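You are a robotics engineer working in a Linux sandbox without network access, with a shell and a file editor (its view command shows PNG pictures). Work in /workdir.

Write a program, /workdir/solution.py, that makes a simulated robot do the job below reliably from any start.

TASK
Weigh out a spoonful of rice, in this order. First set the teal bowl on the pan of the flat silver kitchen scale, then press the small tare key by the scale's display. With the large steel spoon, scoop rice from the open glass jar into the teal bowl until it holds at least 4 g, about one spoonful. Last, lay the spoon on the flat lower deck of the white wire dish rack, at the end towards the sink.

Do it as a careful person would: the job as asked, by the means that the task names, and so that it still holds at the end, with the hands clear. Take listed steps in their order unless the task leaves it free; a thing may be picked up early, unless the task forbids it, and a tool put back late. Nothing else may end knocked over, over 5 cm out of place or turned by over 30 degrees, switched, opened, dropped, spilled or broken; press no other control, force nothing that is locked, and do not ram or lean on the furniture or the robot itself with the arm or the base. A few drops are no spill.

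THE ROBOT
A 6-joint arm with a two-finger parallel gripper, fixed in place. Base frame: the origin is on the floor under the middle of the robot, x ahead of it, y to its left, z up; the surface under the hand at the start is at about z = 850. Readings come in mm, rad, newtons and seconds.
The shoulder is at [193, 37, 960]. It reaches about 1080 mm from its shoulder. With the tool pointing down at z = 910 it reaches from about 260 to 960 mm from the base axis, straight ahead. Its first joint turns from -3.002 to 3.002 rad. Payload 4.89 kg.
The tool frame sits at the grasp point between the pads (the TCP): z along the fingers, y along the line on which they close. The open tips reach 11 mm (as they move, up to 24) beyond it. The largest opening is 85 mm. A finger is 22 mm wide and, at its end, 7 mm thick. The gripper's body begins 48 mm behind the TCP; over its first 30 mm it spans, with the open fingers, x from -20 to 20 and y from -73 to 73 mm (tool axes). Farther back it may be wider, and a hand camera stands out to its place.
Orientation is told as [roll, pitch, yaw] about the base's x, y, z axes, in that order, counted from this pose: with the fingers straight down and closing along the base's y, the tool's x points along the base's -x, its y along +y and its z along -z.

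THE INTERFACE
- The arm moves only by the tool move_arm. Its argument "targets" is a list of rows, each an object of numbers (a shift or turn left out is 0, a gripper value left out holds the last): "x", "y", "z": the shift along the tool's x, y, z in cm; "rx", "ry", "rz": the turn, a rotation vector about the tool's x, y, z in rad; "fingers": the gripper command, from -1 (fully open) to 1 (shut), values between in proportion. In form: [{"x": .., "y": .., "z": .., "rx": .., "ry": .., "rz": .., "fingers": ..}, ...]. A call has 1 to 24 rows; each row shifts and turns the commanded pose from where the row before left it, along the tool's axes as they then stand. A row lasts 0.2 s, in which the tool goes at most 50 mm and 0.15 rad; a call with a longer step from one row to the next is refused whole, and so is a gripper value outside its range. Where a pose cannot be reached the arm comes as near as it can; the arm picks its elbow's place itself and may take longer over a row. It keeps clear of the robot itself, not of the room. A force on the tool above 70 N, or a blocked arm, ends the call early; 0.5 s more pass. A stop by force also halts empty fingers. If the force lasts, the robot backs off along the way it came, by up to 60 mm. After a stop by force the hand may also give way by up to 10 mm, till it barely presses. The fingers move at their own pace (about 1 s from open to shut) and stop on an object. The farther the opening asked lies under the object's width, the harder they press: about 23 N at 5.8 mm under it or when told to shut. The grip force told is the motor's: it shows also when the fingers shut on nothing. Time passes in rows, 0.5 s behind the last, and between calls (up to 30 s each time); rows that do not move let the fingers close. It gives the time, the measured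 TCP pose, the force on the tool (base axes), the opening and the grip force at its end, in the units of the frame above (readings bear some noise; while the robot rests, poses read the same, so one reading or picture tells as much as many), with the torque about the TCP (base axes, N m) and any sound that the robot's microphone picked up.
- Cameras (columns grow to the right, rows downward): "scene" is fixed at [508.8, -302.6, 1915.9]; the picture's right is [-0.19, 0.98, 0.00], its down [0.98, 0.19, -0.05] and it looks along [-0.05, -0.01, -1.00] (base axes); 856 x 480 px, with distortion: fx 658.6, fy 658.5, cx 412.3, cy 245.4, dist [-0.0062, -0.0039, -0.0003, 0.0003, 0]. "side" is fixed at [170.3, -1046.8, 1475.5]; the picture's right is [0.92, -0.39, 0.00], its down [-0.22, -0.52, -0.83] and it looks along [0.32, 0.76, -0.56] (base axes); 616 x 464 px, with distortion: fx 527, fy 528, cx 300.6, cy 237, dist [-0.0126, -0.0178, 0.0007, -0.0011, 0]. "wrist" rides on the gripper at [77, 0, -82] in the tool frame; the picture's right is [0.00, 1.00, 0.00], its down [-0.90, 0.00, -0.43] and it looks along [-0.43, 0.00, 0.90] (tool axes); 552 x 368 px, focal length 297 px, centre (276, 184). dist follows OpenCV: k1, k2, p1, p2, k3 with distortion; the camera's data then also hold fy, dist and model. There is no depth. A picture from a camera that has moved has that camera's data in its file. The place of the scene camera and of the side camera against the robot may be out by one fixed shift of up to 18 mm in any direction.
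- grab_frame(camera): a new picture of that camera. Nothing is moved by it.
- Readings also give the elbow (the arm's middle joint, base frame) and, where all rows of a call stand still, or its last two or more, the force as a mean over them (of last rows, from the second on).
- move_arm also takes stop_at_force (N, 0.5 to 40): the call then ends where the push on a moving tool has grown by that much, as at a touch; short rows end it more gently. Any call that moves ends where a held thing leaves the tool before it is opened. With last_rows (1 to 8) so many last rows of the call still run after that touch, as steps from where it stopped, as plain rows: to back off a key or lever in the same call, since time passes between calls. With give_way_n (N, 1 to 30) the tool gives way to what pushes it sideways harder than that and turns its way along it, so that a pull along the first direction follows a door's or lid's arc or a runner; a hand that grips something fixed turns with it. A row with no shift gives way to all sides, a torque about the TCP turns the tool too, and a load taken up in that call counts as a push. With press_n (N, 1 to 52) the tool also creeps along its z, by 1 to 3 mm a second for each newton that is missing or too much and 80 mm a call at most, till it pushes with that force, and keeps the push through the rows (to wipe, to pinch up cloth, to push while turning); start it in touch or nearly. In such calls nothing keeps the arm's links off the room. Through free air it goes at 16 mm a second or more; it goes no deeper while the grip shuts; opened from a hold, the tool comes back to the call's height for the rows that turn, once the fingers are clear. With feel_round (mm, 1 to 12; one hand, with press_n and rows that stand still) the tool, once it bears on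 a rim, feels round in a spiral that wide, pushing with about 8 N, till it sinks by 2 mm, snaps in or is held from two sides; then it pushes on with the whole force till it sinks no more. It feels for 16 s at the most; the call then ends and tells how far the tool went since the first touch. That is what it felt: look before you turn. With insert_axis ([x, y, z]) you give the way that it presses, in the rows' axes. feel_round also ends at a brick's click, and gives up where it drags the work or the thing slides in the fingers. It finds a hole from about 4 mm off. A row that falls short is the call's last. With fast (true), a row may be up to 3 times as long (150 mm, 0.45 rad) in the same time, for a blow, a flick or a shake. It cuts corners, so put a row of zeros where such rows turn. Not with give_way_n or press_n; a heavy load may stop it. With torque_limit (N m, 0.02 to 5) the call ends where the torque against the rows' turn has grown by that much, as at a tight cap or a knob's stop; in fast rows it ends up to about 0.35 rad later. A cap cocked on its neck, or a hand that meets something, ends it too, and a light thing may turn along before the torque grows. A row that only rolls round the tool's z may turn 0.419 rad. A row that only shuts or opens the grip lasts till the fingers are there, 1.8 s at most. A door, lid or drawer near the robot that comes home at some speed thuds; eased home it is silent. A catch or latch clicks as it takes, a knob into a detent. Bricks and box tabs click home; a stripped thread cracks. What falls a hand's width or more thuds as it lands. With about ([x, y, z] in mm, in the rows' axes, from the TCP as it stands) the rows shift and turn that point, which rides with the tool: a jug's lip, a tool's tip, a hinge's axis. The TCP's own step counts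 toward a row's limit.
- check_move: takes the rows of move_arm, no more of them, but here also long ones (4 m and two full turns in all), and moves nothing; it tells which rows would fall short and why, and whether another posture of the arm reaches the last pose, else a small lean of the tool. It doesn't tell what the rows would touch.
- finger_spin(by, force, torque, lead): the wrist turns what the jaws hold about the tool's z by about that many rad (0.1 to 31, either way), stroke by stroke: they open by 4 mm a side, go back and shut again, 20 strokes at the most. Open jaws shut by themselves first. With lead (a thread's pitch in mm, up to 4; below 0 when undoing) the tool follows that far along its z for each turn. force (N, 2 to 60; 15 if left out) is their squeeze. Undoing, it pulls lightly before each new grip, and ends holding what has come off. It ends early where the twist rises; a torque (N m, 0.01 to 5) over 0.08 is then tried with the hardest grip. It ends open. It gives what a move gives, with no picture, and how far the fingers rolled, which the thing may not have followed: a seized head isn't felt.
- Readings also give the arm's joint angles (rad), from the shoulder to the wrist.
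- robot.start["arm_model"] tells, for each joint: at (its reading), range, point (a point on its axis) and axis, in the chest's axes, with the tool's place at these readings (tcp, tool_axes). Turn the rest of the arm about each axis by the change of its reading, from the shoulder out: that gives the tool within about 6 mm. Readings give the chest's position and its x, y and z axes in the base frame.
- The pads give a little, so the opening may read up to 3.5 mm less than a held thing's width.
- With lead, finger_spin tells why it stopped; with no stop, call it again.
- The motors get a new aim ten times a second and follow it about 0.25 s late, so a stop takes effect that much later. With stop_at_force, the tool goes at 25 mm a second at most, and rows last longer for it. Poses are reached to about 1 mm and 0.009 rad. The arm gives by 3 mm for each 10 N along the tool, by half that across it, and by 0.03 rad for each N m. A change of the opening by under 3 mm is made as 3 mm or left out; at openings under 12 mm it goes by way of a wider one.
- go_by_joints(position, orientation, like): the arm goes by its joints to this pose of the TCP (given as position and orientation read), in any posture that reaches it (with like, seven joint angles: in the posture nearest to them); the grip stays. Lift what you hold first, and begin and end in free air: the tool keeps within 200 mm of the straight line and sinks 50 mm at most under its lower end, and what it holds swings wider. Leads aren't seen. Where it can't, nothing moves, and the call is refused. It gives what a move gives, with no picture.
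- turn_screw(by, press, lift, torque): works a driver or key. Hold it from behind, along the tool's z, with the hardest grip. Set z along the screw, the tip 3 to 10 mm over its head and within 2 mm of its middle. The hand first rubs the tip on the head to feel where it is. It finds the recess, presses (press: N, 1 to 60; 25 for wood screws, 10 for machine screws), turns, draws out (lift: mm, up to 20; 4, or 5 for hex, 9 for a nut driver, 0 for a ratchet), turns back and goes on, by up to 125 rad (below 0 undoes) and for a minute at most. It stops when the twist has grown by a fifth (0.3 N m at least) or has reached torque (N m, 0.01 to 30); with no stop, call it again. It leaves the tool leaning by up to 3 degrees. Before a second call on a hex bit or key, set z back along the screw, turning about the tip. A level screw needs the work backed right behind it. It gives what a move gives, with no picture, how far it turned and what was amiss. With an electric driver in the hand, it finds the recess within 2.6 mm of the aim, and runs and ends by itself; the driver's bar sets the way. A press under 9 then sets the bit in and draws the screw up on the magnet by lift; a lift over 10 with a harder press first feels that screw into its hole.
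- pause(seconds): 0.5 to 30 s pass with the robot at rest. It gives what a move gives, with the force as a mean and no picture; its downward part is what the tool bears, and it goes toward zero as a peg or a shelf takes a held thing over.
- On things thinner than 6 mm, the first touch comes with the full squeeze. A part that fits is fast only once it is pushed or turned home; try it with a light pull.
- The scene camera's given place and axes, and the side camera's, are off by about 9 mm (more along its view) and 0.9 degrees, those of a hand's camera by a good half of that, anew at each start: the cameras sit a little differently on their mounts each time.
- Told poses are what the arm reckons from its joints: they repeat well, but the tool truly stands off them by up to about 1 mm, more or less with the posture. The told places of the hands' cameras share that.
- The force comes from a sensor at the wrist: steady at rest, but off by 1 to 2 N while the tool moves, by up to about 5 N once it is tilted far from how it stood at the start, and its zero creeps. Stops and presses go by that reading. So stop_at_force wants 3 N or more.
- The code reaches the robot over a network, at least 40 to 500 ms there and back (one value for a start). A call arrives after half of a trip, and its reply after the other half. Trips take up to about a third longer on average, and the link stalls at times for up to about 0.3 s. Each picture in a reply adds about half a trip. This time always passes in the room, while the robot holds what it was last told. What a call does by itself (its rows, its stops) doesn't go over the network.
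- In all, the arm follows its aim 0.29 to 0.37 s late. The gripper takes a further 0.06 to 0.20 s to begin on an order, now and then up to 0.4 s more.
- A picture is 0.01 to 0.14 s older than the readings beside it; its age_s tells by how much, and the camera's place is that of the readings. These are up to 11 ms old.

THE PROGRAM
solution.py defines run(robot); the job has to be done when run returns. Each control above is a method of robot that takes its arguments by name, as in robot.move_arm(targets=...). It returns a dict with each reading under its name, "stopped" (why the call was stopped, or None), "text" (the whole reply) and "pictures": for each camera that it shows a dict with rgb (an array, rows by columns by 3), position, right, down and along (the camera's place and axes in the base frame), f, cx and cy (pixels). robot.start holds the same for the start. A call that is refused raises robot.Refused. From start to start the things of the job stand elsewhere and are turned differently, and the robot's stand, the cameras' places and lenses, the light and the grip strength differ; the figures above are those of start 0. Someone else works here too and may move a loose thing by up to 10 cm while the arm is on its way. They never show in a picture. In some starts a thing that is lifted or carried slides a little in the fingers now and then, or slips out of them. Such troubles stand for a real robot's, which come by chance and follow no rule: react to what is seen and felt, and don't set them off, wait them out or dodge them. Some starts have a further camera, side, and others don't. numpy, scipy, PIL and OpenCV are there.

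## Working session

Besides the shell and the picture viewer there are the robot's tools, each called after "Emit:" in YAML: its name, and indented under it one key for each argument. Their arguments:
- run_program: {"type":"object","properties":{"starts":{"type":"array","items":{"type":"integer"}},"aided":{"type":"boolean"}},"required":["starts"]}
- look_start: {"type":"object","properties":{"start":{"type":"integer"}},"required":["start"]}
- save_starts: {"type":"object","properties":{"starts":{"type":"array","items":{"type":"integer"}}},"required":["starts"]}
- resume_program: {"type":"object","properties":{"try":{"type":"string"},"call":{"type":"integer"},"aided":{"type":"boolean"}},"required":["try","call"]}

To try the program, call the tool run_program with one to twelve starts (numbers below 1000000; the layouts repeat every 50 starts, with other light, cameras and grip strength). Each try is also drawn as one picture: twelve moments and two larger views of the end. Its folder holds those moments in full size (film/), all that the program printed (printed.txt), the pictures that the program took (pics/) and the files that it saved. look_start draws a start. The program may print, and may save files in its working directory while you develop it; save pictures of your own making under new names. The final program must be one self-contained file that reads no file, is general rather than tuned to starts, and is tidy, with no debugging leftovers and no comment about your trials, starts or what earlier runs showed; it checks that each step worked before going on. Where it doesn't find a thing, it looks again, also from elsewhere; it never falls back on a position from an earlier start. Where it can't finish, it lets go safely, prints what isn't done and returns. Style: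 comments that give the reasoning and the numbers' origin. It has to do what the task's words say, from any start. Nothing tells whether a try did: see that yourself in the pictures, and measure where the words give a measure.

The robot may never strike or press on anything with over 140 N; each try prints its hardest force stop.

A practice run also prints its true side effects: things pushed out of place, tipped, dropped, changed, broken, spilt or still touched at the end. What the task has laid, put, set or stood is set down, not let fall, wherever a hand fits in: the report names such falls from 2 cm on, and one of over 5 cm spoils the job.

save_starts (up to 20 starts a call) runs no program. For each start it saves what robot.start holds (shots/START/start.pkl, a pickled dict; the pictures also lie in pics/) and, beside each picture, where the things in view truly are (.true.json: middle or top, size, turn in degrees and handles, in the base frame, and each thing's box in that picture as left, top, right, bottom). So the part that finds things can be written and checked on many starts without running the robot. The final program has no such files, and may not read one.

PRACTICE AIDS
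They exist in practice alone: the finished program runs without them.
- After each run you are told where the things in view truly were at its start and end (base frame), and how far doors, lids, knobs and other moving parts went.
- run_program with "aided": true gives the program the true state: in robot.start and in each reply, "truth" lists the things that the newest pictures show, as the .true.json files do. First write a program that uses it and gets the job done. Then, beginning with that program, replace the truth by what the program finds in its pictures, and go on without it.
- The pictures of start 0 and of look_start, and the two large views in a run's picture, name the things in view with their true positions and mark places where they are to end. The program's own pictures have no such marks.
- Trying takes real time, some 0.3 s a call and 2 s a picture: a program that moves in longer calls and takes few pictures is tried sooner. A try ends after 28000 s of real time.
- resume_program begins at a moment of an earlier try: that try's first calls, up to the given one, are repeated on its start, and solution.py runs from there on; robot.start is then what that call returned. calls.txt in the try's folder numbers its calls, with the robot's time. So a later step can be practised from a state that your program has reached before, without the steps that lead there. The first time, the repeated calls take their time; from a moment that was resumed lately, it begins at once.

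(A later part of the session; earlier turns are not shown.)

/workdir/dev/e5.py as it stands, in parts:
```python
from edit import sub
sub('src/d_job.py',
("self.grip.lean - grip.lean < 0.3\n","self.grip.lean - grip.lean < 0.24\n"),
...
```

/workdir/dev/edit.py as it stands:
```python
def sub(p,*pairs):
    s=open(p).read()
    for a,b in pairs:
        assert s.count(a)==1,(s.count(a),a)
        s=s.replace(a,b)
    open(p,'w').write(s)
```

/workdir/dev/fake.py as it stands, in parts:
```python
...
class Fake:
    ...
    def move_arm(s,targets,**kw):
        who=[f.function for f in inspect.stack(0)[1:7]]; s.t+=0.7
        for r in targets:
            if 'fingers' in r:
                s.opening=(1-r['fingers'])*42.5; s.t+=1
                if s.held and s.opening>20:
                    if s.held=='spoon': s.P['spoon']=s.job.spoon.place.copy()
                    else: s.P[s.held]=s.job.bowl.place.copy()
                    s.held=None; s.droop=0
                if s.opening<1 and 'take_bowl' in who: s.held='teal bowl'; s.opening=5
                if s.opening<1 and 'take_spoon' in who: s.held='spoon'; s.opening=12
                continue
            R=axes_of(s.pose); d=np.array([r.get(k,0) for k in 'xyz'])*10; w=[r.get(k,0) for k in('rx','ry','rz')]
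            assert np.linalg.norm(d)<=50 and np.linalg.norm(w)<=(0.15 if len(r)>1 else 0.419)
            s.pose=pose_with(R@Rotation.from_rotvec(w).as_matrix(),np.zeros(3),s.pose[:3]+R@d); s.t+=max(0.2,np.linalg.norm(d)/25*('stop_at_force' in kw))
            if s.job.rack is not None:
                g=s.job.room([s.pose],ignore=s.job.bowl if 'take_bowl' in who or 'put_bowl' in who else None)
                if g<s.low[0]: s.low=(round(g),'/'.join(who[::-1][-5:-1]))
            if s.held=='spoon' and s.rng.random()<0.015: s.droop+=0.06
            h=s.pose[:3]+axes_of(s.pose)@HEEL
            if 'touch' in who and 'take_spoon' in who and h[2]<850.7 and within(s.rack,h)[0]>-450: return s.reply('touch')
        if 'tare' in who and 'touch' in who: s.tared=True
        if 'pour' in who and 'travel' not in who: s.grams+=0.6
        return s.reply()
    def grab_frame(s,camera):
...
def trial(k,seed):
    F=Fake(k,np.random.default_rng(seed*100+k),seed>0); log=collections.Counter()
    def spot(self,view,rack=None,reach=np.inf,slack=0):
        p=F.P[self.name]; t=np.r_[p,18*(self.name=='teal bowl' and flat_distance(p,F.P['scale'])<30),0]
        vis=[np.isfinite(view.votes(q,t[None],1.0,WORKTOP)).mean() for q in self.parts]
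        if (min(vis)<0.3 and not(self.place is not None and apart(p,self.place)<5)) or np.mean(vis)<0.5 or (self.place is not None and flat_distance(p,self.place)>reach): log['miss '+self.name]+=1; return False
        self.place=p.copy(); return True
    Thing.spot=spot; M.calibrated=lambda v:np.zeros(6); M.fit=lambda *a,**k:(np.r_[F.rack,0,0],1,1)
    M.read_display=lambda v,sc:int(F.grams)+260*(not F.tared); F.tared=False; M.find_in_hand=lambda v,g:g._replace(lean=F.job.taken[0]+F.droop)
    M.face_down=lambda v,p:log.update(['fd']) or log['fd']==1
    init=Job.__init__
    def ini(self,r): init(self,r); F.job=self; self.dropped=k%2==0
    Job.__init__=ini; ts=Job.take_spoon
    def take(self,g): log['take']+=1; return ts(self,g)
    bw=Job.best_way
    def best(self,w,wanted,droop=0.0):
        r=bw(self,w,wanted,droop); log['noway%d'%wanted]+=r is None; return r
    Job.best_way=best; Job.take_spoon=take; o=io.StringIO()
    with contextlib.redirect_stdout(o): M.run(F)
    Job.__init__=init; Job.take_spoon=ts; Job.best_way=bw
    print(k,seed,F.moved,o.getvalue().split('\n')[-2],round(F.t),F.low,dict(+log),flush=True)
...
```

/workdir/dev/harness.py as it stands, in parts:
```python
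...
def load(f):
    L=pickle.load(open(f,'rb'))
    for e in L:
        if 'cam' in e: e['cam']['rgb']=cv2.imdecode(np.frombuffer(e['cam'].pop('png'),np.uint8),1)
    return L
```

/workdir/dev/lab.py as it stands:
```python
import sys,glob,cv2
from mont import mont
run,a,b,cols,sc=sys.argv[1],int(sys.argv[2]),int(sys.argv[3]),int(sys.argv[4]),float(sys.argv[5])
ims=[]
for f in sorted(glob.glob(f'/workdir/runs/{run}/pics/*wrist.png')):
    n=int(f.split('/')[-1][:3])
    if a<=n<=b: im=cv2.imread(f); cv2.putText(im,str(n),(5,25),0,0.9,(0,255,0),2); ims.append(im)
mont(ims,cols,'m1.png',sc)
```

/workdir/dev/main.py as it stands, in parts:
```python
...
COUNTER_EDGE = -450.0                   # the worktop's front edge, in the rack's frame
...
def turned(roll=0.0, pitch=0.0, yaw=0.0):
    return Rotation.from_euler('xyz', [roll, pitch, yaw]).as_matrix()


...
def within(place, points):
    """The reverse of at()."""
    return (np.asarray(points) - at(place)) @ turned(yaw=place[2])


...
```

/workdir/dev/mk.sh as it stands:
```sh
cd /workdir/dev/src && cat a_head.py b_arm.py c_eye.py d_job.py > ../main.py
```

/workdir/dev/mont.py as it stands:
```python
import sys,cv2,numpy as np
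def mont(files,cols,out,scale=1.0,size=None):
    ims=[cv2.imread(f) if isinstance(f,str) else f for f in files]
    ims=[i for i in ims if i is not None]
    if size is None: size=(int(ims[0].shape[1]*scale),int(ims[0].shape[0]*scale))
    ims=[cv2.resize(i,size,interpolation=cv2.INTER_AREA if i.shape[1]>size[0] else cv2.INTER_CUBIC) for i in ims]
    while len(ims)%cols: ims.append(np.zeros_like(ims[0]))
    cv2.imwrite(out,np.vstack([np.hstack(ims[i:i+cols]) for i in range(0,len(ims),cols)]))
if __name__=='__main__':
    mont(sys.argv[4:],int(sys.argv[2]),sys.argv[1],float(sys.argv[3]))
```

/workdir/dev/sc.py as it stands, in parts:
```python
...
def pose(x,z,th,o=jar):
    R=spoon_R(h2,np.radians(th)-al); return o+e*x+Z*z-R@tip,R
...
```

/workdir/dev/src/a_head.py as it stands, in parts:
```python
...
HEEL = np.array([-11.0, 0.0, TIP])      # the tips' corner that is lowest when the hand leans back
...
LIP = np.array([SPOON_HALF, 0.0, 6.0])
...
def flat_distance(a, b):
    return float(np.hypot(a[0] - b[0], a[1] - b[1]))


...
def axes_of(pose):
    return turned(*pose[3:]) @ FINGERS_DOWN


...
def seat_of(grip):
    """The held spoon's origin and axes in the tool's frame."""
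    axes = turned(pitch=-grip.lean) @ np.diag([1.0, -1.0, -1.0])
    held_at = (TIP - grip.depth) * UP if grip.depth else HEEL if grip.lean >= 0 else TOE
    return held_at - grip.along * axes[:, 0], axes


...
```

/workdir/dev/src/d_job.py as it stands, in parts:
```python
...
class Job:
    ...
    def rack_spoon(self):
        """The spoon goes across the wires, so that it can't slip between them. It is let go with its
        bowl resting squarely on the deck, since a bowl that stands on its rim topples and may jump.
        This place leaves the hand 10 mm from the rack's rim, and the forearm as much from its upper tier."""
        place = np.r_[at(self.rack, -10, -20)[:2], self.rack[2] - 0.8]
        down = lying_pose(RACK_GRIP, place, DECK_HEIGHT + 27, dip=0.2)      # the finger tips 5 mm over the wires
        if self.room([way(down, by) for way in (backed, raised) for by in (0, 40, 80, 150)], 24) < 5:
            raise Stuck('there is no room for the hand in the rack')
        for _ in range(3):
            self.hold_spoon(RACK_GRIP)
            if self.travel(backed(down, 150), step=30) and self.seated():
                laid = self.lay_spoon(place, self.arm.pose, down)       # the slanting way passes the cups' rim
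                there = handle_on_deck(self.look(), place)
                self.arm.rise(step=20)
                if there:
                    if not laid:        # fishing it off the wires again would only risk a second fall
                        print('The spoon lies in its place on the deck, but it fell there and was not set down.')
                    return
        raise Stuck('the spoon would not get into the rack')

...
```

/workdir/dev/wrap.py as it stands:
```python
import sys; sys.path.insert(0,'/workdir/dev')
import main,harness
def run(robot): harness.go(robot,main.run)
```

```bash
cd /workdir/dev; python3 - <<'E'
from edit import sub
sub('src/d_job.py',("leaves the hand 10 mm from","leaves the hand 8 mm from"))
sub('fake.py',("            h=s.pose[:3]+axes_of(s.pose)@HEEL\n","""            h=s.pose[:3]+axes_of(s.pose)@HEEL
            if s.held=='spoon' and s.job.laden:
                o,A=seat_of(s.job.taken._replace(lean=s.job.taken.lean+s.droop)); R=axes_of(s.pose); lip=s.pose[:3]+R@(o+A@LIP)
                if -(R@A)[2,0]>0.68 and flat_distance(lip,s.P['teal bowl'])>55: s.log['SPILL']+=1
"""),
("log=collections.Counter()\n","log=F.log=collections.Counter()\n"),("s.rng.random()<0.015: s.droop+=0.06","s.rng.random()<0.012: s.droop+=0.1"))
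E
sh mk.sh; ls ../shots | wc -l; (timeout 550 python3 fake.py "[0]" "range(0,20,2)" > f1.txt &  timeout 550 python3 fake.py "[1]" "range(1,20,2)" > f2.txt; wait); cat f1.txt f2.txt
```

```text
22
0 0 None Done. 545 (-3, 'trial/run/tare/touch') {'miss scale': 1, 'miss spoon': 1, 'miss jar': 1, 'take': 7, 'fd': 5}
2 0 None Done. 441 (-3, 'trial/run/tare/touch') {'miss scale': 2, 'miss spoon': 1, 'take': 5, 'fd': 3}
4 0 None Done. 458 (-3, 'trial/run/tare/touch') {'miss scale': 1, 'miss spoon': 1, 'take': 6, 'fd': 4}
6 0 None Done. 366 (-3, 'trial/run/tare/touch') {'miss scale': 2, 'miss spoon': 1, 'miss jar': 1, 'take': 4, 'fd': 2}
8 0 None Done. 394 (-3, 'trial/run/tare/touch') {'miss scale': 1, 'miss spoon': 1, 'take': 4, 'fd': 2}
10 0 None Done. 407 (-3, 'trial/run/tare/touch') {'miss scale': 1, 'miss spoon': 1, 'take': 5, 'fd': 3}
12 0 None Done. 408 (-3, 'trial/run/tare/touch') {'miss scale': 1, 'miss spoon': 1, 'miss jar': 1, 'take': 5, 'fd': 3}
14 0 None Done. 542 (-3, 'trial/run/tare/touch') {'miss scale': 2, 'miss spoon': 1, 'take': 7, 'fd': 5}
16 0 None Done. 455 (-3, 'trial/run/tare/touch') {'miss scale': 1, 'miss spoon': 1, 'take': 6, 'fd': 4}
18 0 None Done. 440 (-3, 'trial/run/tare/touch') {'miss scale': 1, 'miss spoon': 1, 'take': 5, 'fd': 3}
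1 1 (np.str_('jar'), array([-36., 182.])) Done. 337 (-3, 'trial/run/tare/touch') {'miss scale': 1, 'miss spoon': 1, 'take': 3}
3 1 (np.str_('jar'), array([ 15., 267.])) Done. 317 (-3, 'trial/run/tare/touch') {'miss scale': 1, 'miss spoon': 1, 'miss jar': 1, 'take': 3}
5 1 (np.str_('jar'), array([-22., 157.])) Done. 463 (-3, 'trial/run/tare/touch') {'miss scale': 2, 'miss spoon': 1, 'take': 6}
7 1 (np.str_('teal bowl'), array([-42., 511.])) Done. 418 (-3, 'trial/run/tare/touch') {'miss scale': 1, 'miss spoon': 1, 'miss jar': 1, 'take': 5}
9 1 (np.str_('teal bowl'), array([-13., 629.])) Done. 386 (-3, 'trial/run/tare/touch') {'miss scale': 2, 'miss spoon': 1, 'take': 5}
11 1 (np.str_('spoon'), array([-101.,  447.])) Done. 341 (-3, 'trial/run/tare/touch') {'miss scale': 1, 'miss spoon': 1, 'miss jar': 1, 'take': 4}
13 1 None Done. 434 (-3, 'trial/run/tare/touch') {'miss scale': 2, 'miss spoon': 1, 'take': 5}
15 1 (np.str_('spoon'), array([-53., 427.])) Done. 421 (-3, 'trial/run/tare/touch') {'miss scale': 3, 'miss spoon': 1, 'miss jar': 1, 'take': 5}
17 1 (np.str_('spoon'), array([-62., 409.])) Done. 341 (-3, 'trial/run/tare/touch') {'miss scale': 1, 'miss spoon': 1, 'take': 3}
19 1 (np.str_('jar'), array([ 52., 184.])) Done. 378 (-3, 'trial/run/tare/touch') {'miss scale': 1, 'miss spoon': 1, 'miss jar': 1, 'take': 4}
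```

```bash
cd /workdir/dev; cp wrap.py ../solution.py; cp main.py main_082.py
```

```text
(no output)
```

Emit:
run_program:
  starts: [214,211,205,44,33,41,46,47]
  aided: true

```text
start 214: the program ran to its end; ended at 340 s after 172 calls; force stops 0; side effects: none; picture: runs/082_start214/film.png
truly, at the start (base frame, mm): bowl middle [662.0, -29.0, 880.0], turned 11.0 degrees; kitchen scale pan top [315.0, -500.0, 868.0], turned -131.0 degrees; kitchen scale tare button middle [201.0, -474.0, 869.0], slid to -0.0 (shut 0.0, open 2.0); spoon middle [477.0, -220.0, 853.0], turned 133.0 degrees; rice jar middle [449.0, -407.0, 924.0], turned 143.0 degrees; dish rack top [701.0, -505.0, 901.0], turned -131.0 degrees; lid middle [587.0, -325.0, 858.0], turned 139.0 degrees
truly, at the end (base frame, mm): bowl middle [315.0, -499.0, 898.0], turned 11.0 degrees; kitchen scale pan top [315.0, -500.0, 868.0], turned -131.0 degrees; kitchen scale tare button middle [201.0, -474.0, 869.0], slid to -0.0 (shut 0.0, open 2.0); spoon middle [680.0, -507.0, 905.0], turned -87.0 degrees; rice jar middle [449.0, -407.0, 924.0], turned 143.0 degrees; dish rack top [701.0, -505.0, 901.0], turned -131.0 degrees; cutlery cup middle [796.0, -571.0, 948.0], turned -131.0 degrees; dish rack middle [658.0, -600.0, 988.0], turned -131.0 degrees; lid middle [587.0, -325.0, 858.0], turned 139.0 degrees; drip tray middle [658.0, -600.0, 869.0], turned -131.0 degrees; tap spout middle [983.0, -240.0, 902.0], turned to 0.0 degrees (shut -28.0, open 28.0); washing-up liquid middle [1078.0, -341.0, 963.0], turned -131.0 degrees; kitchen scale middle [302.0, -488.0, 859.0], turned -131.0 degrees; kitchen tap middle [1041.0, -236.0, 943.0], turned to -0.0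 degrees (shut 0.0, open 28.0)
truly, parts that move: kitchen scale tare button slides from 0 (shut) to 2 (open) mm: -0 at the start, -0 to 1.5 on the way, -0 at the end; hob power key slides from 0 (shut) to 2 (open) mm: -0 at the start, -0 to -0 on the way, -0 at the end; back ring key slides from 0 (shut) to 2 (open) mm: -0 at the start, -0 to -0 on the way, -0 at the end; front ring key slides from 0 (shut) to 2 (open) mm: -0 at the start, -0 to -0 on the way, -0 at the end; hob minus key slides from 0 (shut) to 2 (open) mm: -0 at the start, -0 to -0 on the way, -0 at the end; tap spout turns from -28 (shut) to 28 (open) degrees: 0 at the start, 0 to 0 on the way, 0 at the end; kitchen tap turns from 0 (shut) to 28 (open) degrees: -0 at the start, -0 to -0 on the way, -0 at the end; left sink cupboard door turns from 0 (shut) to 88 (open) degrees: 0 at the start, 0 to 0 on the way, 0 at the end
STOP 60 fill_bowl/hold_spoon/lay_on_edge/slide_spoon/move stopped in row 5: the held thing left the tool; the commanded pose is now the measured one
The spoon slipped out with the hand 29 mm high.
STOP 72 fill_bowl/hold_spoon/lay_on_edge/slide_spoon/move stopped in row 6: the held thing left the tool; the commanded pose is now the measured one
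The spoon slipped out with the hand 29 mm high.
The scale shows 2 g.
The scale shows 5 g.
Done.
calls 173 pics 48 t 340.3 real 1023

start 211: the program ran to its end; ended at 529 s after 240 calls; force stops 0; side effects: none; picture: runs/082_start211/film.png
truly, at the start (base frame, mm): bowl middle [629.0, -83.0, 880.0], turned 40.0 degrees; kitchen scale pan top [268.0, -528.0, 868.0], turned -130.0 degrees; kitchen scale tare button middle [153.0, -503.0, 869.0], slid to -0.0 (shut 0.0, open 2.0); spoon middle [399.0, -163.0, 853.0], turned -126.0 degrees; rice jar middle [395.0, -406.0, 924.0], turned -122.0 degrees; dish rack top [653.0, -526.0, 901.0], turned -130.0 degrees; lid middle [537.0, -348.0, 858.0], turned 140.0 degrees
truly, at the end (base frame, mm): bowl middle [270.0, -527.0, 898.0], turned 38.0 degrees; kitchen scale pan top [268.0, -528.0, 868.0], turned -130.0 degrees; kitchen scale tare button middle [153.0, -503.0, 869.0], slid to -0.0 (shut 0.0, open 2.0); spoon middle [631.0, -534.0, 905.0], turned -86.0 degrees; rice jar middle [395.0, -406.0, 924.0], turned -122.0 degrees; dish rack top [653.0, -526.0, 901.0], turned -130.0 degrees; cutlery cup middle [749.0, -590.0, 948.0], turned -130.0 degrees; dish rack middle [612.0, -622.0, 988.0], turned -130.0 degrees; lid middle [537.0, -348.0, 858.0], turned 140.0 degrees; drip tray middle [612.0, -622.0, 869.0], turned -130.0 degrees; tap spout middle [931.0, -257.0, 902.0], turned to 0.0 degrees (shut -28.0, open 28.0); kitchen scale middle [254.0, -516.0, 859.0], turned -130.0 degrees; washing-up liquid middle [1028.0, -356.0, 963.0], turned -130.0 degrees; kitchen tap middle [989.0, -252.0, 943.0], turned to -0.0 degrees (shut 0.0, open 28.0)
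truly, parts that move: kitchen scale tare button slides from 0 (shut) to 2 (open) mm: -0 at the start, -0 to 1.2 on the way, -0 at the end; hob power key slides from 0 (shut) to 2 (open) mm: -0 at the start, -0 to -0 on the way, -0 at the end; back ring key slides from 0 (shut) to 2 (open) mm: -0 at the start, -0 to -0 on the way, -0 at the end; front ring key slides from 0 (shut) to 2 (open) mm: -0 at the start, -0 to -0 on the way, -0 at the end; hob minus key slides from 0 (shut) to 2 (open) mm: -0 at the start, -0 to -0 on the way, -0 at the end; tap spout turns from -28 (shut) to 28 (open) degrees: 0 at the start, 0 to 0 on the way, 0 at the end; kitchen tap turns from 0 (shut) to 28 (open) degrees: -0 at the start, -0 to -0 on the way, -0 at the end; cutlery drawer slides from 0 (shut) to 350 (open) mm: 0 at the start, 0 to 0 on the way, 0 at the end
The spoon slipped out with the hand 30 mm high.
STOP 62 fill_bowl/hold_spoon/lay_on_edge/slide_spoon/release_spoon/rise/move stopped in row 3: the held thing left the tool; the commanded pose is now the measured one
STOP 75 fill_bowl/hold_spoon/lift_spoon/<genexpr>/travel/move stopped in row 1: the held thing left the tool; the commanded pose is now the measured one
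The spoon slipped out with the hand 36 mm high.
The scale shows 0 g.
The scale shows 2 g.
The scale shows 2 g.
The scale shows 3 g.
The scale shows 4 g.
The scale shows 5 g.
Done.
calls 241 pics 66 t 528.7 real 1594

start 205: the program ran to its end; ended at 337 s after 173 calls; force stops 0; side effects: none; picture: runs/082_start205/film.png
truly, at the start (base frame, mm): bowl middle [704.0, -119.0, 880.0], turned -123.0 degrees; kitchen scale pan top [263.0, -576.0, 868.0], turned -140.0 degrees; kitchen scale tare button middle [155.0, -532.0, 869.0], slid to -0.0 (shut 0.0, open 2.0); spoon middle [477.0, -270.0, 853.0], turned -140.0 degrees; rice jar middle [440.0, -485.0, 924.0], turned -162.0 degrees; dish rack top [643.0, -643.0, 901.0], turned -140.0 degrees; kitchen scale middle [252.0, -562.0, 859.0], turned -140.0 degrees; hob power key middle [142.0, -662.0, 856.0], slid to -0.0 (shut 0.0, open 2.0); back ring key middle [100.0, -697.0, 856.0], slid to -0.0 (shut 0.0, open 2.0)
truly, at the end (base frame, mm): bowl middle [266.0, -575.0, 898.0], turned -126.0 degrees; kitchen scale pan top [263.0, -576.0, 868.0], turned -140.0 degrees; kitchen scale tare button middle [155.0, -532.0, 869.0], slid to -0.0 (shut 0.0, open 2.0); spoon middle [621.0, -645.0, 905.0], turned -96.0 degrees; rice jar middle [440.0, -485.0, 924.0], turned -162.0 degrees; dish rack top [643.0, -643.0, 901.0], turned -140.0 degrees; cutlery cup middle [726.0, -724.0, 948.0], turned -140.0 degrees; dish rack middle [585.0, -731.0, 988.0], turned -140.0 degrees; lid middle [560.0, -448.0, 858.0], turned 130.0 degrees; drip tray middle [585.0, -731.0, 869.0], turned -140.0 degrees; tap spout middle [965.0, -428.0, 902.0], turned to 0.0 degrees (shut -28.0, open 28.0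); kitchen scale middle [252.0, -562.0, 859.0], turned -140.0 degrees; washing-up liquid middle [1042.0, -543.0, 963.0], turned -140.0 degrees; kitchen tap middle [1022.0, -434.0, 943.0], turned to -0.0 degrees (shut 0.0, open 28.0)
truly, parts that move: kitchen scale tare button slides from 0 (shut) to 2 (open) mm: -0 at the start, -0 to 2 on the way, -0 at the end; hob power key slides from 0 (shut) to 2 (open) mm: -0 at the start, -0 to -0 on the way, -0 at the end; back ring key slides from 0 (shut) to 2 (open) mm: -0 at the start, -0 to -0 on the way, -0 at the end; front ring key slides from 0 (shut) to 2 (open) mm: -0 at the start, -0 to -0 on the way, -0 at the end; hob minus key slides from 0 (shut) to 2 (open) mm: -0 at the start, -0 to -0 on the way, -0 at the end; tap spout turns from -28 (shut) to 28 (open) degrees: 0 at the start, 0 to 0 on the way, 0 at the end; left sink cupboard door turns from 0 (shut) to 88 (open) degrees: 0 at the start, 0 to 0 on the way, 0 at the end; cutlery drawer slides from 0 (shut) to 350 (open) mm: 0 at the start, 0 to 0 on the way, 0 at the end
NOTE 2 survey/move out of reach, approached as far as the arm can  would meet the robot's body; short by 3.0 mm and 0.122 rad)
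The scale shows 2 g.
The scale shows 3 g.
The scale shows 5 g.
Done.
calls 174 pics 47 t 337.1 real 1110

start 44: the program ran to its end; ended at 348 s after 187 calls; force stops 0; side effects: none; picture: runs/082_start44/film.png
truly, at the start (base frame, mm): bowl middle [727.0, -171.0, 880.0], turned -52.0 degrees; kitchen scale pan top [251.0, -562.0, 868.0], turned -139.0 degrees; kitchen scale tare button middle [141.0, -519.0, 869.0], slid to -0.0 (shut 0.0, open 2.0); spoon middle [460.0, -253.0, 853.0], turned -139.0 degrees; rice jar middle [387.0, -437.0, 924.0], turned 7.0 degrees; dish rack top [631.0, -624.0, 901.0], turned -139.0 degrees
truly, at the end (base frame, mm): bowl middle [253.0, -559.0, 898.0], turned -50.0 degrees; kitchen scale pan top [251.0, -562.0, 868.0], turned -139.0 degrees; kitchen scale tare button middle [141.0, -519.0, 869.0], slid to -0.0 (shut 0.0, open 2.0); spoon middle [608.0, -626.0, 905.0], turned -95.0 degrees; rice jar middle [387.0, -437.0, 924.0], turned 7.0 degrees; dish rack top [631.0, -624.0, 901.0], turned -139.0 degrees; cutlery cup middle [716.0, -703.0, 948.0], turned -139.0 degrees; dish rack middle [575.0, -712.0, 988.0], turned -139.0 degrees; lid middle [546.0, -429.0, 858.0], turned 131.0 degrees; drip tray middle [575.0, -712.0, 869.0], turned -139.0 degrees; tap spout middle [950.0, -404.0, 902.0], turned to 0.0 degrees (shut -28.0, open 28.0); kitchen scale middle [239.0, -548.0, 859.0], turned -139.0 degrees; washing-up liquid middle [1029.0, -518.0, 963.0], turned -139.0 degrees; kitchen tap middle [1008.0, -408.0, 943.0], turned to -0.0 degrees (shut 0.0, open 28.0)
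truly, parts that move: kitchen scale tare button slides from 0 (shut) to 2 (open) mm: -0 at the start, -0 to 1 on the way, -0 at the end; hob power key slides from 0 (shut) to 2 (open) mm: -0 at the start, -0 to -0 on the way, -0 at the end; back ring key slides from 0 (shut) to 2 (open) mm: -0 at the start, -0 to -0 on the way, -0 at the end; front ring key slides from 0 (shut) to 2 (open) mm: -0 at the start, -0 to -0 on the way, -0 at the end; hob minus key slides from 0 (shut) to 2 (open) mm: -0 at the start, -0 to -0 on the way, -0 at the end; tap spout turns from -28 (shut) to 28 (open) degrees: 0 at the start, 0 to 0 on the way, 0 at the end; kitchen tap turns from 0 (shut) to 28 (open) degrees: -0 at the start, -0 to -0 on the way, -0 at the end; hob plus key slides from 0 (shut) to 2 (open) mm: -0 at the start, -0 to -0 on the way, -0 at the end
The scale shows 0 g.
The scale shows 3 g.
The scale shows 5 g.
Done.
calls 188 pics 52 t 347.6 real 1174

start 33: the program ran to its end; ended at 473 s after 201 calls; force stops 0; side effects: none; picture: runs/082_start33/film.png
truly, at the start (base frame, mm): bowl middle [626.0, -81.0, 880.0], turned 56.0 degrees; kitchen scale pan top [257.0, -581.0, 868.0], turned -132.0 degrees; kitchen scale tare button middle [143.0, -552.0, 869.0], slid to -0.0 (shut 0.0, open 2.0); spoon middle [426.0, -248.0, 853.0], turned -132.0 degrees; rice jar middle [381.0, -487.0, 924.0], turned 123.0 degrees; dish rack top [642.0, -596.0, 901.0], turned -132.0 degrees; lid middle [533.0, -413.0, 858.0], turned 138.0 degrees
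truly, at the end (base frame, mm): bowl middle [256.0, -581.0, 898.0], turned 57.0 degrees; kitchen scale pan top [257.0, -581.0, 868.0], turned -132.0 degrees; kitchen scale tare button middle [143.0, -552.0, 869.0], slid to -0.0 (shut 0.0, open 2.0); spoon middle [620.0, -597.0, 905.0], turned -88.0 degrees; rice jar middle [381.0, -487.0, 924.0], turned 123.0 degrees; dish rack top [642.0, -596.0, 901.0], turned -132.0 degrees; cutlery cup middle [735.0, -664.0, 948.0], turned -132.0 degrees; dish rack middle [597.0, -690.0, 988.0], turned -132.0 degrees; lid middle [533.0, -413.0, 858.0], turned 138.0 degrees; drip tray middle [597.0, -690.0, 869.0], turned -132.0 degrees; tap spout middle [931.0, -338.0, 902.0], turned to 0.0 degrees (shut -28.0, open 28.0); kitchen scale middle [243.0, -569.0, 859.0], turned -132.0 degrees; washing-up liquid middle [1023.0, -442.0, 963.0], turned -132.0 degrees; kitchen tap middle [989.0, -336.0, 943.0], turned to -0.0 degrees (shut 0.0, open 28.0)
truly, parts that move: kitchen scale tare button slides from 0 (shut) to 2 (open) mm: -0 at the start, -0 to 1.2 on the way, -0 at the end; hob power key slides from 0 (shut) to 2 (open) mm: -0 at the start, -0 to -0 on the way, -0 at the end; back ring key slides from 0 (shut) to 2 (open) mm: -0 at the start, -0 to -0 on the way, -0 at the end; front ring key slides from 0 (shut) to 2 (open) mm: -0 at the start, -0 to -0 on the way, -0 at the end; hob minus key slides from 0 (shut) to 2 (open) mm: -0 at the start, -0 to -0 on the way, -0 at the end; tap spout turns from -28 (shut) to 28 (open) degrees: 0 at the start, 0 to 0 on the way, 0 at the end; left sink cupboard door turns from 0 (shut) to 88 (open) degrees: 0 at the start, 0 to 0 on the way, 0 at the end; hob plus key slides from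 0 (shut) to 2 (open) mm: -0 at the start, -0 to -0 on the way, -0 at the end
STOP 61 fill_bowl/hold_spoon/lay_on_edge/slide_spoon/move stopped in row 1: the held thing left the tool; the commanded pose is now the measured one
The spoon slipped out with the hand 30 mm high.
The scale shows 0 g.
The scale shows 2 g.
The scale shows 3 g.
The scale shows 4 g.
The scale shows 6 g.
The spoon slipped out with the hand 133 mm high.
Done.
calls 202 pics 56 t 472.9 real 1406

start 41: the program ran to its end; ended at 466 s after 219 calls; force stops 0; side effects: none; picture: runs/082_start41/film.png
truly, at the start (base frame, mm): bowl middle [609.0, -89.0, 880.0], turned -82.0 degrees; kitchen scale pan top [189.0, -541.0, 868.0], turned -139.0 degrees; kitchen scale tare button middle [79.0, -498.0, 869.0], slid to -0.0 (shut 0.0, open 2.0); spoon middle [356.0, -240.0, 853.0], turned -135.0 degrees; rice jar middle [344.0, -433.0, 924.0], turned 20.0 degrees; dish rack top [569.0, -602.0, 901.0], turned -139.0 degrees; lid middle [483.0, -408.0, 858.0], turned 131.0 degrees
truly, at the end (base frame, mm): bowl middle [188.0, -541.0, 898.0], turned -81.0 degrees; kitchen scale pan top [189.0, -541.0, 868.0], turned -139.0 degrees; kitchen scale tare button middle [79.0, -498.0, 869.0], slid to -0.0 (shut 0.0, open 2.0); spoon middle [547.0, -602.0, 905.0], turned -95.0 degrees; rice jar middle [344.0, -433.0, 924.0], turned 20.0 degrees; dish rack top [569.0, -602.0, 901.0], turned -139.0 degrees; cutlery cup middle [654.0, -681.0, 948.0], turned -139.0 degrees; dish rack middle [513.0, -690.0, 988.0], turned -139.0 degrees; lid middle [483.0, -408.0, 858.0], turned 131.0 degrees; drip tray middle [513.0, -690.0, 869.0], turned -139.0 degrees; tap spout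 middle [887.0, -381.0, 902.0], turned to 0.0 degrees (shut -28.0, open 28.0); kitchen scale middle [177.0, -527.0, 859.0], turned -139.0 degrees; washing-up liquid middle [966.0, -495.0, 963.0], turned -139.0 degrees; kitchen tap middle [945.0, -386.0, 943.0], turned to -0.0 degrees (shut 0.0, open 28.0)
truly, parts that move: kitchen scale tare button slides from 0 (shut) to 2 (open) mm: -0 at the start, -0 to 1.5 on the way, -0 at the end; hob power key slides from 0 (shut) to 2 (open) mm: -0 at the start, -0 to -0 on the way, -0 at the end; back ring key slides from 0 (shut) to 2 (open) mm: -0 at the start, -0 to -0 on the way, -0 at the end; front ring key slides from 0 (shut) to 2 (open) mm: -0 at the start, -0 to -0 on the way, -0 at the end; hob minus key slides from 0 (shut) to 2 (open) mm: -0 at the start, -0 to -0 on the way, -0 at the end; tap spout turns from -28 (shut) to 28 (open) degrees: 0 at the start, 0 to 0 on the way, 0 at the end; hob plus key slides from 0 (shut) to 2 (open) mm: -0 at the start, -0 to -0 on the way, -0 at the end; left sink cupboard door turns from 0 (shut) to 88 (open) degrees: 0 at the start, 0 to 0 on the way, 0 at the end
STOP 60 fill_bowl/hold_spoon/lay_on_edge/slide_spoon/move stopped in row 8: the held thing left the tool; the commanded pose is now the measured one
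The spoon slipped out with the hand 29 mm high.
The scale shows 0 g.
The scale shows 2 g.
The scale shows 3 g.
The scale shows 5 g.
Done.
calls 220 pics 62 t 465.8 real 1363

start 46: the program ran to its end; ended at 343 s after 185 calls; force stops 0; side effects: none; picture: runs/082_start46/film.png
truly, at the start (base frame, mm): bowl middle [640.0, -143.0, 880.0], turned -122.0 degrees; kitchen scale pan top [297.0, -561.0, 868.0], turned -131.0 degrees; kitchen scale tare button middle [182.0, -534.0, 869.0], slid to -0.0 (shut 0.0, open 2.0); spoon middle [362.0, -315.0, 853.0], turned 42.0 degrees; rice jar middle [445.0, -441.0, 924.0], turned -101.0 degrees; dish rack top [682.0, -569.0, 901.0], turned -131.0 degrees; kitchen scale middle [283.0, -549.0, 859.0], turned -131.0 degrees; hob power key middle [190.0, -665.0, 856.0], slid to -0.0 (shut 0.0, open 2.0); back ring key middle [154.0, -706.0, 856.0], slid to -0.0 (shut 0.0, open 2.0)
truly, at the end (base frame, mm): bowl middle [296.0, -559.0, 898.0], turned -119.0 degrees; kitchen scale pan top [297.0, -561.0, 868.0], turned -131.0 degrees; kitchen scale tare button middle [182.0, -534.0, 869.0], slid to -0.0 (shut 0.0, open 2.0); spoon middle [661.0, -574.0, 905.0], turned -87.0 degrees; rice jar middle [446.0, -441.0, 924.0], turned -101.0 degrees; dish rack top [682.0, -569.0, 901.0], turned -131.0 degrees; cutlery cup middle [777.0, -635.0, 948.0], turned -131.0 degrees; dish rack middle [639.0, -664.0, 988.0], turned -131.0 degrees; lid middle [570.0, -388.0, 858.0], turned 139.0 degrees; drip tray middle [639.0, -664.0, 869.0], turned -131.0 degrees; tap spout middle [967.0, -306.0, 902.0], turned to 0.0 degrees (shut -28.0, open 28.0); kitchen scale middle [283.0, -549.0, 859.0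], turned -131.0 degrees; washing-up liquid middle [1061.0, -408.0, 963.0], turned -131.0 degrees; kitchen tap middle [1025.0, -302.0, 943.0], turned to -0.0 degrees (shut 0.0, open 28.0)
truly, parts that move: kitchen scale tare button slides from 0 (shut) to 2 (open) mm: -0 at the start, -0 to 1.6 on the way, -0 at the end; hob power key slides from 0 (shut) to 2 (open) mm: -0 at the start, -0 to -0 on the way, -0 at the end; back ring key slides from 0 (shut) to 2 (open) mm: -0 at the start, -0 to -0 on the way, -0 at the end; front ring key slides from 0 (shut) to 2 (open) mm: -0 at the start, -0 to -0 on the way, -0 at the end; hob minus key slides from 0 (shut) to 2 (open) mm: -0 at the start, -0 to -0 on the way, -0 at the end; tap spout turns from -28 (shut) to 28 (open) degrees: 0 at the start, 0 to 0 on the way, 0 at the end; kitchen tap turns from 0 (shut) to 28 (open) degrees: -0 at the start, -0 to -0 on the way, -0 at the end; hob plus key slides from 0 (shut) to 2 (open) mm: -0 at the start, -0 to -0 on the way, -0 at the end
STOP 72 fill_bowl/hold_spoon/lift_spoon/<genexpr>/travel/move stopped in row 1: the held thing left the tool; the commanded pose is now the measured one
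The spoon slipped out with the hand 36 mm high.
The scale shows 0 g.
The scale shows 2 g.
The scale shows 3 g.
The scale shows 5 g.
Done.
calls 186 pics 50 t 343.1 real 1170

start 47: the program ran to its end; ended at 538 s after 266 calls; force stops 0; side effects: none; picture: runs/082_start47/film.png
truly, at the start (base frame, mm): bowl middle [676.0, -138.0, 880.0], turned 24.0 degrees; kitchen scale pan top [302.0, -576.0, 868.0], turned -132.0 degrees; kitchen scale tare button middle [188.0, -548.0, 869.0], slid to -0.0 (shut 0.0, open 2.0); spoon middle [469.0, -242.0, 853.0], turned -132.0 degrees; rice jar middle [384.0, -425.0, 924.0], turned 137.0 degrees; dish rack top [688.0, -587.0, 901.0], turned -132.0 degrees
truly, at the end (base frame, mm): bowl middle [303.0, -575.0, 898.0], turned 24.0 degrees; kitchen scale pan top [302.0, -576.0, 868.0], turned -132.0 degrees; kitchen scale tare button middle [188.0, -548.0, 869.0], slid to -0.0 (shut 0.0, open 2.0); spoon middle [664.0, -592.0, 905.0], turned -87.0 degrees; rice jar middle [384.0, -425.0, 924.0], turned 137.0 degrees; dish rack top [688.0, -587.0, 901.0], turned -132.0 degrees; cutlery cup middle [782.0, -654.0, 948.0], turned -132.0 degrees; dish rack middle [644.0, -681.0, 988.0], turned -132.0 degrees; lid middle [577.0, -405.0, 858.0], turned 138.0 degrees; drip tray middle [644.0, -681.0, 869.0], turned -132.0 degrees; tap spout middle [975.0, -327.0, 902.0], turned to 0.0 degrees (shut -28.0, open 28.0); kitchen scale middle [289.0, -564.0, 859.0], turned -132.0 degrees; washing-up liquid middle [1067.0, -429.0, 963.0], turned -132.0 degrees; kitchen tap middle [1032.0, -323.0, 943.0], turned to -0.0 degrees (shut 0.0, open 28.0)
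truly, parts that move: kitchen scale tare button slides from 0 (shut) to 2 (open) mm: -0 at the start, -0 to 2 on the way, -0 at the end; hob power key slides from 0 (shut) to 2 (open) mm: -0 at the start, -0 to -0 on the way, -0 at the end; back ring key slides from 0 (shut) to 2 (open) mm: -0 at the start, -0 to -0 on the way, -0 at the end; front ring key slides from 0 (shut) to 2 (open) mm: -0 at the start, -0 to -0 on the way, -0 at the end; hob minus key slides from 0 (shut) to 2 (open) mm: -0 at the start, -0 to -0 on the way, -0 at the end; tap spout turns from -28 (shut) to 28 (open) degrees: 0 at the start, 0 to 0 on the way, 0 at the end; kitchen tap turns from 0 (shut) to 28 (open) degrees: -0 at the start, -0 to -0 on the way, -0 at the end; hob plus key slides from 0 (shut) to 2 (open) mm: -0 at the start, -0 to -0 on the way, -0 at the end
The scale shows 0 g.
The scale shows 0 g.
The scale shows 0 g.
The scale shows 2 g.
The scale shows 2 g.
The scale shows 3 g.
The scale shows 5 g.
Done.
calls 267 pics 70 t 537.7 real 1679
```

```bash
cd /workdir/dev; cp main_080.py ../solution.py
```

```text
(no output)
```

```bash
cd /workdir/dev; cmp main_080.py ../solution.py; cat > sh2.py <<'E'
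import harness,numpy as np,sys
from main import *
def show(run,a,b):
    L=harness.load(f'../runs/{run}/log.pkl'); print(run)
    t=next(e['truth']['dish rack'] for e in L if 'dish rack' in e['truth']); rack=np.r_[t['top'][:2],np.radians(t['yaw']+90)]
    for e in L:
        if 'position' in e: pose=np.r_[e['position'],e['orientation']]
        if not a<=e['n']<=b: continue
        s=e['truth'].get('spoon',{}); f='spoon' in e['fresh']
        print(e['n'],e['tag'][-28:],e['rows'],(within(rack,pose[:3])-[COUNTER_EDGE,0,0]).round().astype(int),round(pose[4],2),e.get('opening'),e.get('wrist_force'),str(e.get('stopped') or '')[11:40],e.get('heard') or '',*((within(rack,s['centre']).round().astype(int)-[-450,0,0],s['tilt'],(axes_of(pose).T@(s['centre']-pose[:3])).round().astype(int)) if f else ()))
if __name__=='__main__':
    A=sys.argv[1:]
    for i in range(0,len(A),3): show(A[i],int(A[i+1]),int(A[i+2]))
E
python3 sh2.py 082_start211 58 77 082_start46 68 74; python3 - <<'E'
import harness
L=harness.load('../runs/082_start33/log.pkl')
print([(e['n'],e['tag'][-30:]) for e in L if e['n']>150 and e.get('opening',9)<1.5][:2])
E
```

```text
082_start211
58 poon/take_spoon/shut/open_to 1 [ 21 127  27] 0.3 12.0 [0.9, -0.8, 0.7]   [ 21 116   3] 0 [ 4  0 26]
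59 l/hold_spoon/take_spoon/move 1 [ 20 127  30] 0.3 12.0 [0.2, 0.0, -1.6]   [ 21 116   6] 0 [ 4  0 26]
60 lay_on_edge/slide_spoon/move 18 [ 17 240  30] 0.3 6.4 [1.5, 2.7, 9.8]   [ 30 232   4] 4 [ 7  1 30]
61 lay_on_edge/slide_spoon/move 1 [ 16 240  30] 0.3 0.0 [2.7, 0.6, 10.1]   [ 29 229   3] 1 [ 8  3 31]
62 poon/release_spoon/rise/move 4 [ 16 240  64] 0.3 0.0 [0.7, 0.3, 0.1] row 3: the held thing left th  [ 28 229   3] 0 [-2  4 63]
63 fill_bowl/hold_spoon/look 0 [ 16 240  64] 0.3 None None   [ 28 229   3] 0 [-2  4 63]
64 ace_down/look_at/travel/move 15 [ 37 180 121] -0.3 0.0 [1.2, 0.6, 1.0]   [ 28 229   3] 0 [ -2  28 125]
65 spoon_face_down/look_at/look 0 [ 37 180 121] -0.3 None None   [ 28 229   3] 0 [ -2  28 125]
66 old_spoon/take_spoon/open_to 1 [ 37 180 121] -0.3 26.0 [1.2, 0.4, 1.0]   [ 28 229   3] 0 [ -2  28 125]
67 e_spoon/close_in/travel/move 18 [-43 264  57] 1.01 26.0 [1.1, -0.1, 0.5]   [ 28 229   3] 0 [-3  0 96]
68 oon/take_spoon/close_in/look 0 [-43 264  57] 1.01 None None   [ 28 229   3] 0 [-3  0 96]
69 l/hold_spoon/take_spoon/move 2 [-43 264  30] 1.0 26.0 [1.3, 0.0, 0.8]   [ 28 229   3] 0 [21  1 82]
70 _spoon/take_spoon/touch/move 8 [-42 264   0] 1.0 26.0 [1.0, -0.4, 0.6]   [ 28 229   3] 0 [46  1 65]
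71 poon/take_spoon/unmoved/look 0 [-42 264   0] 1.0 None None   [ 28 229   3] 0 [46  1 65]
72 l/hold_spoon/take_spoon/move 1 [-43 264   0] 1.0 26.0 [1.0, -0.3, 0.7]   [ 28 229   3] 0 [45  1 66]
73 poon/take_spoon/shut/open_to 1 [-44 264   0] 1.0 12.0 [1.0, -0.7, 0.7]   [ 29 230   3] 0 [45  0 66]
74 l/hold_spoon/take_spoon/move 4 [-43 264  36] 1.0 7.2 [0.8, -0.1, 0.5]   [ 25 231   3] 0 [13  1 82]
75 _spoon/<genexpr>/travel/move 5 [-43 264  36] 1.0 0.0 [0.9, 0.2, 0.5] row 1: the held thing left th  [ 25 231   3] 0 [13  1 82]
76 fill_bowl/hold_spoon/look 0 [-43 264  36] 1.0 None None   [ 25 231   3] 0 [13  1 82]
77 ace_down/look_at/travel/move 18 [ 36 183 121] -0.3 0.0 [0.6, 0.6, 1.2]   [ 25 231   3] 0 [ -3  29 125]
082_start46
68 poon/take_spoon/unmoved/look 0 [-41 277   0] 1.0 None None   [ 28 237   3] 0 [45  0 66]
69 l/hold_spoon/take_spoon/move 1 [-40 278   1] 1.0 26.7 [0.0, -0.2, -0.3]   [ 28 237   3] 0 [45  2 65]
70 poon/take_spoon/shut/open_to 1 [-40 278   1] 1.0 11.9 [-0.6, -0.5, -0.4]   [ 29 238   3] 0 [45  1 66]
71 l/hold_spoon/take_spoon/move 4 [-40 278  37] 1.0 11.6 [-0.8, -1.2, -0.7]   [ 24 240   4] 3 [13  1 81]
72 _spoon/<genexpr>/travel/move 5 [-40 278  37] 1.0 0.0 [-0.5, -0.7, -1.0] row 1: the held thing left th  [ 25 240   3] 0 [13  1 82]
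73 fill_bowl/hold_spoon/look 0 [-40 278  37] 1.0 None None   [ 25 240   3] 0 [13  1 82]
74 ace_down/look_at/travel/move 18 [ 31 191 121] -0.3 0.0 [0.5, 1.2, -0.1]   [ 25 240   3] 0 [ -3  29 125]
[(162, 'oon/lay_on_edge/lay_spoon/move'), (163, '_spoon/release_spoon/rise/move')]
```

```bash
cd /workdir/dev; python3 sh2.py 082_start33 159 164; cat > st2.py <<'E'
import harness,numpy as np,glob,sys
from main import *
for f in sorted(glob.glob(f'../runs/{sys.argv[1]}/log.pkl')):
    L=harness.load(f); o=[]; r=[]; F=[]
    t=next(e['truth']['dish rack'] for e in L if 'dish rack' in e['truth']); rack=np.r_[t['top'][:2],np.radians(t['yaw']+90)]
    for e in L:
        if 'position' in e: pose=np.r_[e['position'],e['orientation']]
        s=e['truth'].get('spoon')
        if e['tag'].endswith('come_by/look') and 'scoop' in e['tag']:
            dip=np.radians(s['tilt']); R=turned(0,dip,np.radians(s['yaw'])); q=R.T@(pose[:3]-s['centre']); o.append('%d/%d/%d'%(round(100*(dip+pose[4]-1)),round(q[0]+79),round(q[2]+3)))
        if 'lay_on_edge/lay_spoon/move' in e['tag']: F.append(round(e['wrist_force'][2]))
        if e['tag'].startswith('rack_spoon/lay_spoon') : r.append((*within(rack,s['centre']).round().astype(int).tolist(),s['tilt'],round(e['wrist_force'][2])))
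    print(f[8:20],' '.join(o),'F',F,'\n     ',r[-3:])
E
python3 st2.py '082_*'
```

```text
082_start33
159 ad_scale/look_at/travel/move 10 [ 121 -122  251] 0.45 12.1 [1.3, 0.0, -0.7]   [ 121 -185  199] 43 [34  0 74]
160 bowl/read_scale/look_at/look 0 [ 121 -122  251] 0.45 None None   [ 121 -185  199] 43 [34  0 74]
161 n_edge/lay_spoon/travel/move 20 [ 72 211 194] 1.0 12.1 [1.2, 1.1, 2.0]   [143 173 179] 15 [30  0 76]
162 n/lay_on_edge/lay_spoon/move 24 [ 38 230 134] 1.0 0.0 [1.1, 0.7, 1.6] row 18: the held thing left t  [ 99 195   3] 0 [-72   0 129]
163 poon/release_spoon/rise/move 4 [ 38 230 193] 1.0 0.0 [0.5, 0.9, 1.7]   [ 99 195   3] 0 [-122    0  161]
164 rack_spoon/hold_spoon/look 0 [ 38 230 193] 1.0 None None   [ 99 195   3] 0 [-122    0  161]
082_start205 0/-2/0 8/-2/-1 17/-4/-3 F [-4, -3, -1] 
      [(-12, -19, 63, 6, 1), (-13, -18, 55, 0, 0), (-13, -18, 55, 0, -1)]
082_start211 7/-2/0 26/-4/-4 6/-1/-1 6/0/-1 14/-4/-2 15/-4/-3 24/-7/-3 23/-7/-3 26/-7/-3 F [0, 1, 1, 0, 1, 5] 
      [(-10, -20, 69, 10, 1), (-12, -20, 55, 0, 0), (-12, -20, 55, 0, -1)]
082_start214 5/-3/-1 5/-3/-2 9/-8/-1 F [2, 1, 3] 
      [(-15, -15, 60, 4, 2), (-15, -15, 55, 0, 0), (-15, -15, 55, 0, 1)]
082_start33/ 0/1/0 0/1/0 4/0/0 12/-2/-1 12/-2/-1 F [2] 
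      [(-16, -15, 59, 3, 2), (-16, -15, 55, 0, 1), (-16, -15, 55, 0, 0)]
082_start41/ 15/1/-1 15/0/-2 31/-4/-5 32/-2/-6 5/0/-1 5/-1/-1 17/-1/-2 20/-7/-4 F [-5, -3, -2, -5, -3, -2] 
      [(-12, -19, 70, 11, 2), (-14, -17, 55, 0, 0), (-14, -17, 55, 0, -1)]
082_start44/ 22/-1/9 24/-1/7 0/0/0 15/-5/-2 15/-7/-1 F [-2, 0, 5, -1, -1, 2] 
      [(-13, -19, 69, 10, 2), (-14, -19, 55, 0, 0), (-14, -19, 55, 0, 0)]
082_start46/ 1/-1/-1 1/-1/-2 6/-3/-3 13/-5/-1 12/-6/-2 F [-1, 0, 2] 
      [(-11, -19, 68, 9, -1), (-13, -18, 55, 0, 0), (-13, -18, 55, 0, -1)]
082_start47/ 10/0/-1 16/-3/-2 22/-6/-3 25/-7/-3 35/-8/-6 34/-8/-5 4/0/0 8/-1/0 11/-6/-1 F [0, 1, 4, 0, 1, 2] 
      [(-13, -21, 68, 10, 2), (-14, -20, 55, 0, 1), (-14, -20, 55, 0, 0)]
```

```bash
cd /workdir/dev; sed -i 's/        if k:$/        if k==2:/' exp_fd.py; cp exp_fd.py ../solution.py
```

```text
(no output)
```

Emit:
resume_program:
  try: "065_start205"
  call: 103
  aided: true

```text
start 205: the program ran to its end; ended at 197 s after 17 calls; force stops 0; side effects: spoon was dropped, not set down; spoon was let fall 9 cm into its place; picture: runs/083_start205/film.png
truly, at the start (base frame, mm): bowl middle [704.0, -119.0, 880.0], turned -123.0 degrees; kitchen scale pan top [263.0, -576.0, 868.0], turned -140.0 degrees; kitchen scale tare button middle [155.0, -532.0, 869.0], slid to -0.0 (shut 0.0, open 2.0); spoon middle [477.0, -270.0, 853.0], turned -140.0 degrees; rice jar middle [440.0, -485.0, 924.0], turned -162.0 degrees; dish rack top [643.0, -643.0, 901.0], turned -140.0 degrees; kitchen scale middle [252.0, -562.0, 859.0], turned -140.0 degrees; hob power key middle [142.0, -662.0, 856.0], slid to -0.0 (shut 0.0, open 2.0); back ring key middle [100.0, -697.0, 856.0],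 slid to -0.0 (shut 0.0, open 2.0)
truly, at the end (base frame, mm): bowl middle [266.0, -577.0, 898.0], turned -127.0 degrees; kitchen scale pan top [263.0, -576.0, 868.0], turned -140.0 degrees; kitchen scale tare button middle [155.0, -532.0, 869.0], slid to -0.0 (shut 0.0, open 2.0); spoon middle [570.0, -253.0, 941.0], turned -76.0 degrees; rice jar middle [440.0, -485.0, 924.0], turned -162.0 degrees; dish rack top [643.0, -643.0, 901.0], turned -140.0 degrees; lid middle [560.0, -448.0, 858.0], turned 130.0 degrees
truly, parts that move: kitchen scale tare button slides from 0 (shut) to 2 (open) mm: -0 at the start, -0 to 2 on the way, -0 at the end; hob power key slides from 0 (shut) to 2 (open) mm: -0 at the start, -0 to -0 on the way, -0 at the end; back ring key slides from 0 (shut) to 2 (open) mm: -0 at the start, -0 to -0 on the way, -0 at the end; front ring key slides from 0 (shut) to 2 (open) mm: -0 at the start, -0 to -0 on the way, -0 at the end; hob minus key slides from 0 (shut) to 2 (open) mm: -0 at the start, -0 to -0 on the way, -0 at the end; tap spout turns from -28 (shut) to 28 (open) degrees: 0 at the start, 0 to 0 on the way, 0 at the end; left sink cupboard door turns from 0 (shut) to 88 (open) degrees: 0 at the start, 0 to 0 on the way, 0 at the end; cutlery drawer slides from 0 (shut) to 350 (open) mm: 0 at the start, 0 to 0 on the way, 0 at the end
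take (1.0, -79.0, 24) True seen [29.0, 234.0] -0.49 true [28.0, 233.0] -0.49 0
 "/workdir/dev/main.py", line 1048, in lay_spoon
    raise Stuck('something is in the way under the spoon')
main.Stuck: something is in the way under the spoon

calls 18 pics 6 t 197.0 real 112
```

```bash
cd /workdir/dev; cp main_080.py ../solution.py; python3 sh2.py 083_start205 0 300 | grep "lay_spoon\|release_spoon\|roll_over" | cut -c1-130 | head -24
```

```text
16 n_edge/lay_spoon/travel/move 5 [ 72 212 195] 1.0 11.9 [-1.3, 1.1, -2.4]   [109 192  91] 76 [-65   0  92]
17 n/lay_on_edge/lay_spoon/move 24 [ 71 212 174] 1.01 11.9 [-1.0, -0.2, -3.9] row 8: the force on the tool   [111 190  95] 67 [-43
```

```bash
cd /workdir/dev; python3 sh2.py 083_start205 8 17; python3 lab.py 083_start205 0 400 4 0.7; ls ../runs/083_start205/pics | tail -5
```

```text
083_start205
8 n/take/take_spoon/touch/move 8 [-44 272  -1] 1.0 27.2 [-1.0, 0.6, -2.9]   [ 28 234   3] 0 [47  0 66]
9 take/take_spoon/unmoved/look 0 [-44 272  -1] 1.0 None None   [ 28 234   3] 0 [47  0 66]
10 d_spoon/take/take_spoon/move 1 [-43 271   1] 1.0 27.2 [-0.9, 0.2, -3.2]   [ 28 234   3] 0 [45  0 66]
11 take/take_spoon/shut/open_to 1 [-43 271   0] 1.0 11.9 [-0.7, 0.0, -3.1]   [ 28 234   3] 0 [45  0 66]
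12 d_spoon/take/take_spoon/move 4 [-43 271  36] 1.0 11.9 [-1.0, 0.1, -4.3]   [ 27 233  39] 0 [45  1 66]
13 _spoon/<genexpr>/travel/move 5 [ 34 238  36] 1.0 11.9 [-0.6, -0.7, -3.1]   [ 89 181  38] 0 [45  0 66]
14 _spoon/<genexpr>/travel/move 8 [ 34 238 195] 1.0 11.9 [-0.8, -1.3, -3.8]   [ 64 209  91] 76 [-65  -2  92]
15 go/hold_spoon/seated/look 0 [ 34 238 195] 1.0 None None   [ 64 209  91] 76 [-65  -2  92]
16 n_edge/lay_spoon/travel/move 5 [ 72 212 195] 1.0 11.9 [-1.3, 1.1, -2.4]   [109 192  91] 76 [-65   0  92]
17 n/lay_on_edge/lay_spoon/move 24 [ 71 212 174] 1.01 11.9 [-1.0, -0.2, -3.9] row 8: the force on the tool   [111 190  95] 67 [-43   1  80]
134_wrist.png
138_wrist.json
138_wrist.png
144_wrist.json
144_wrist.png
```

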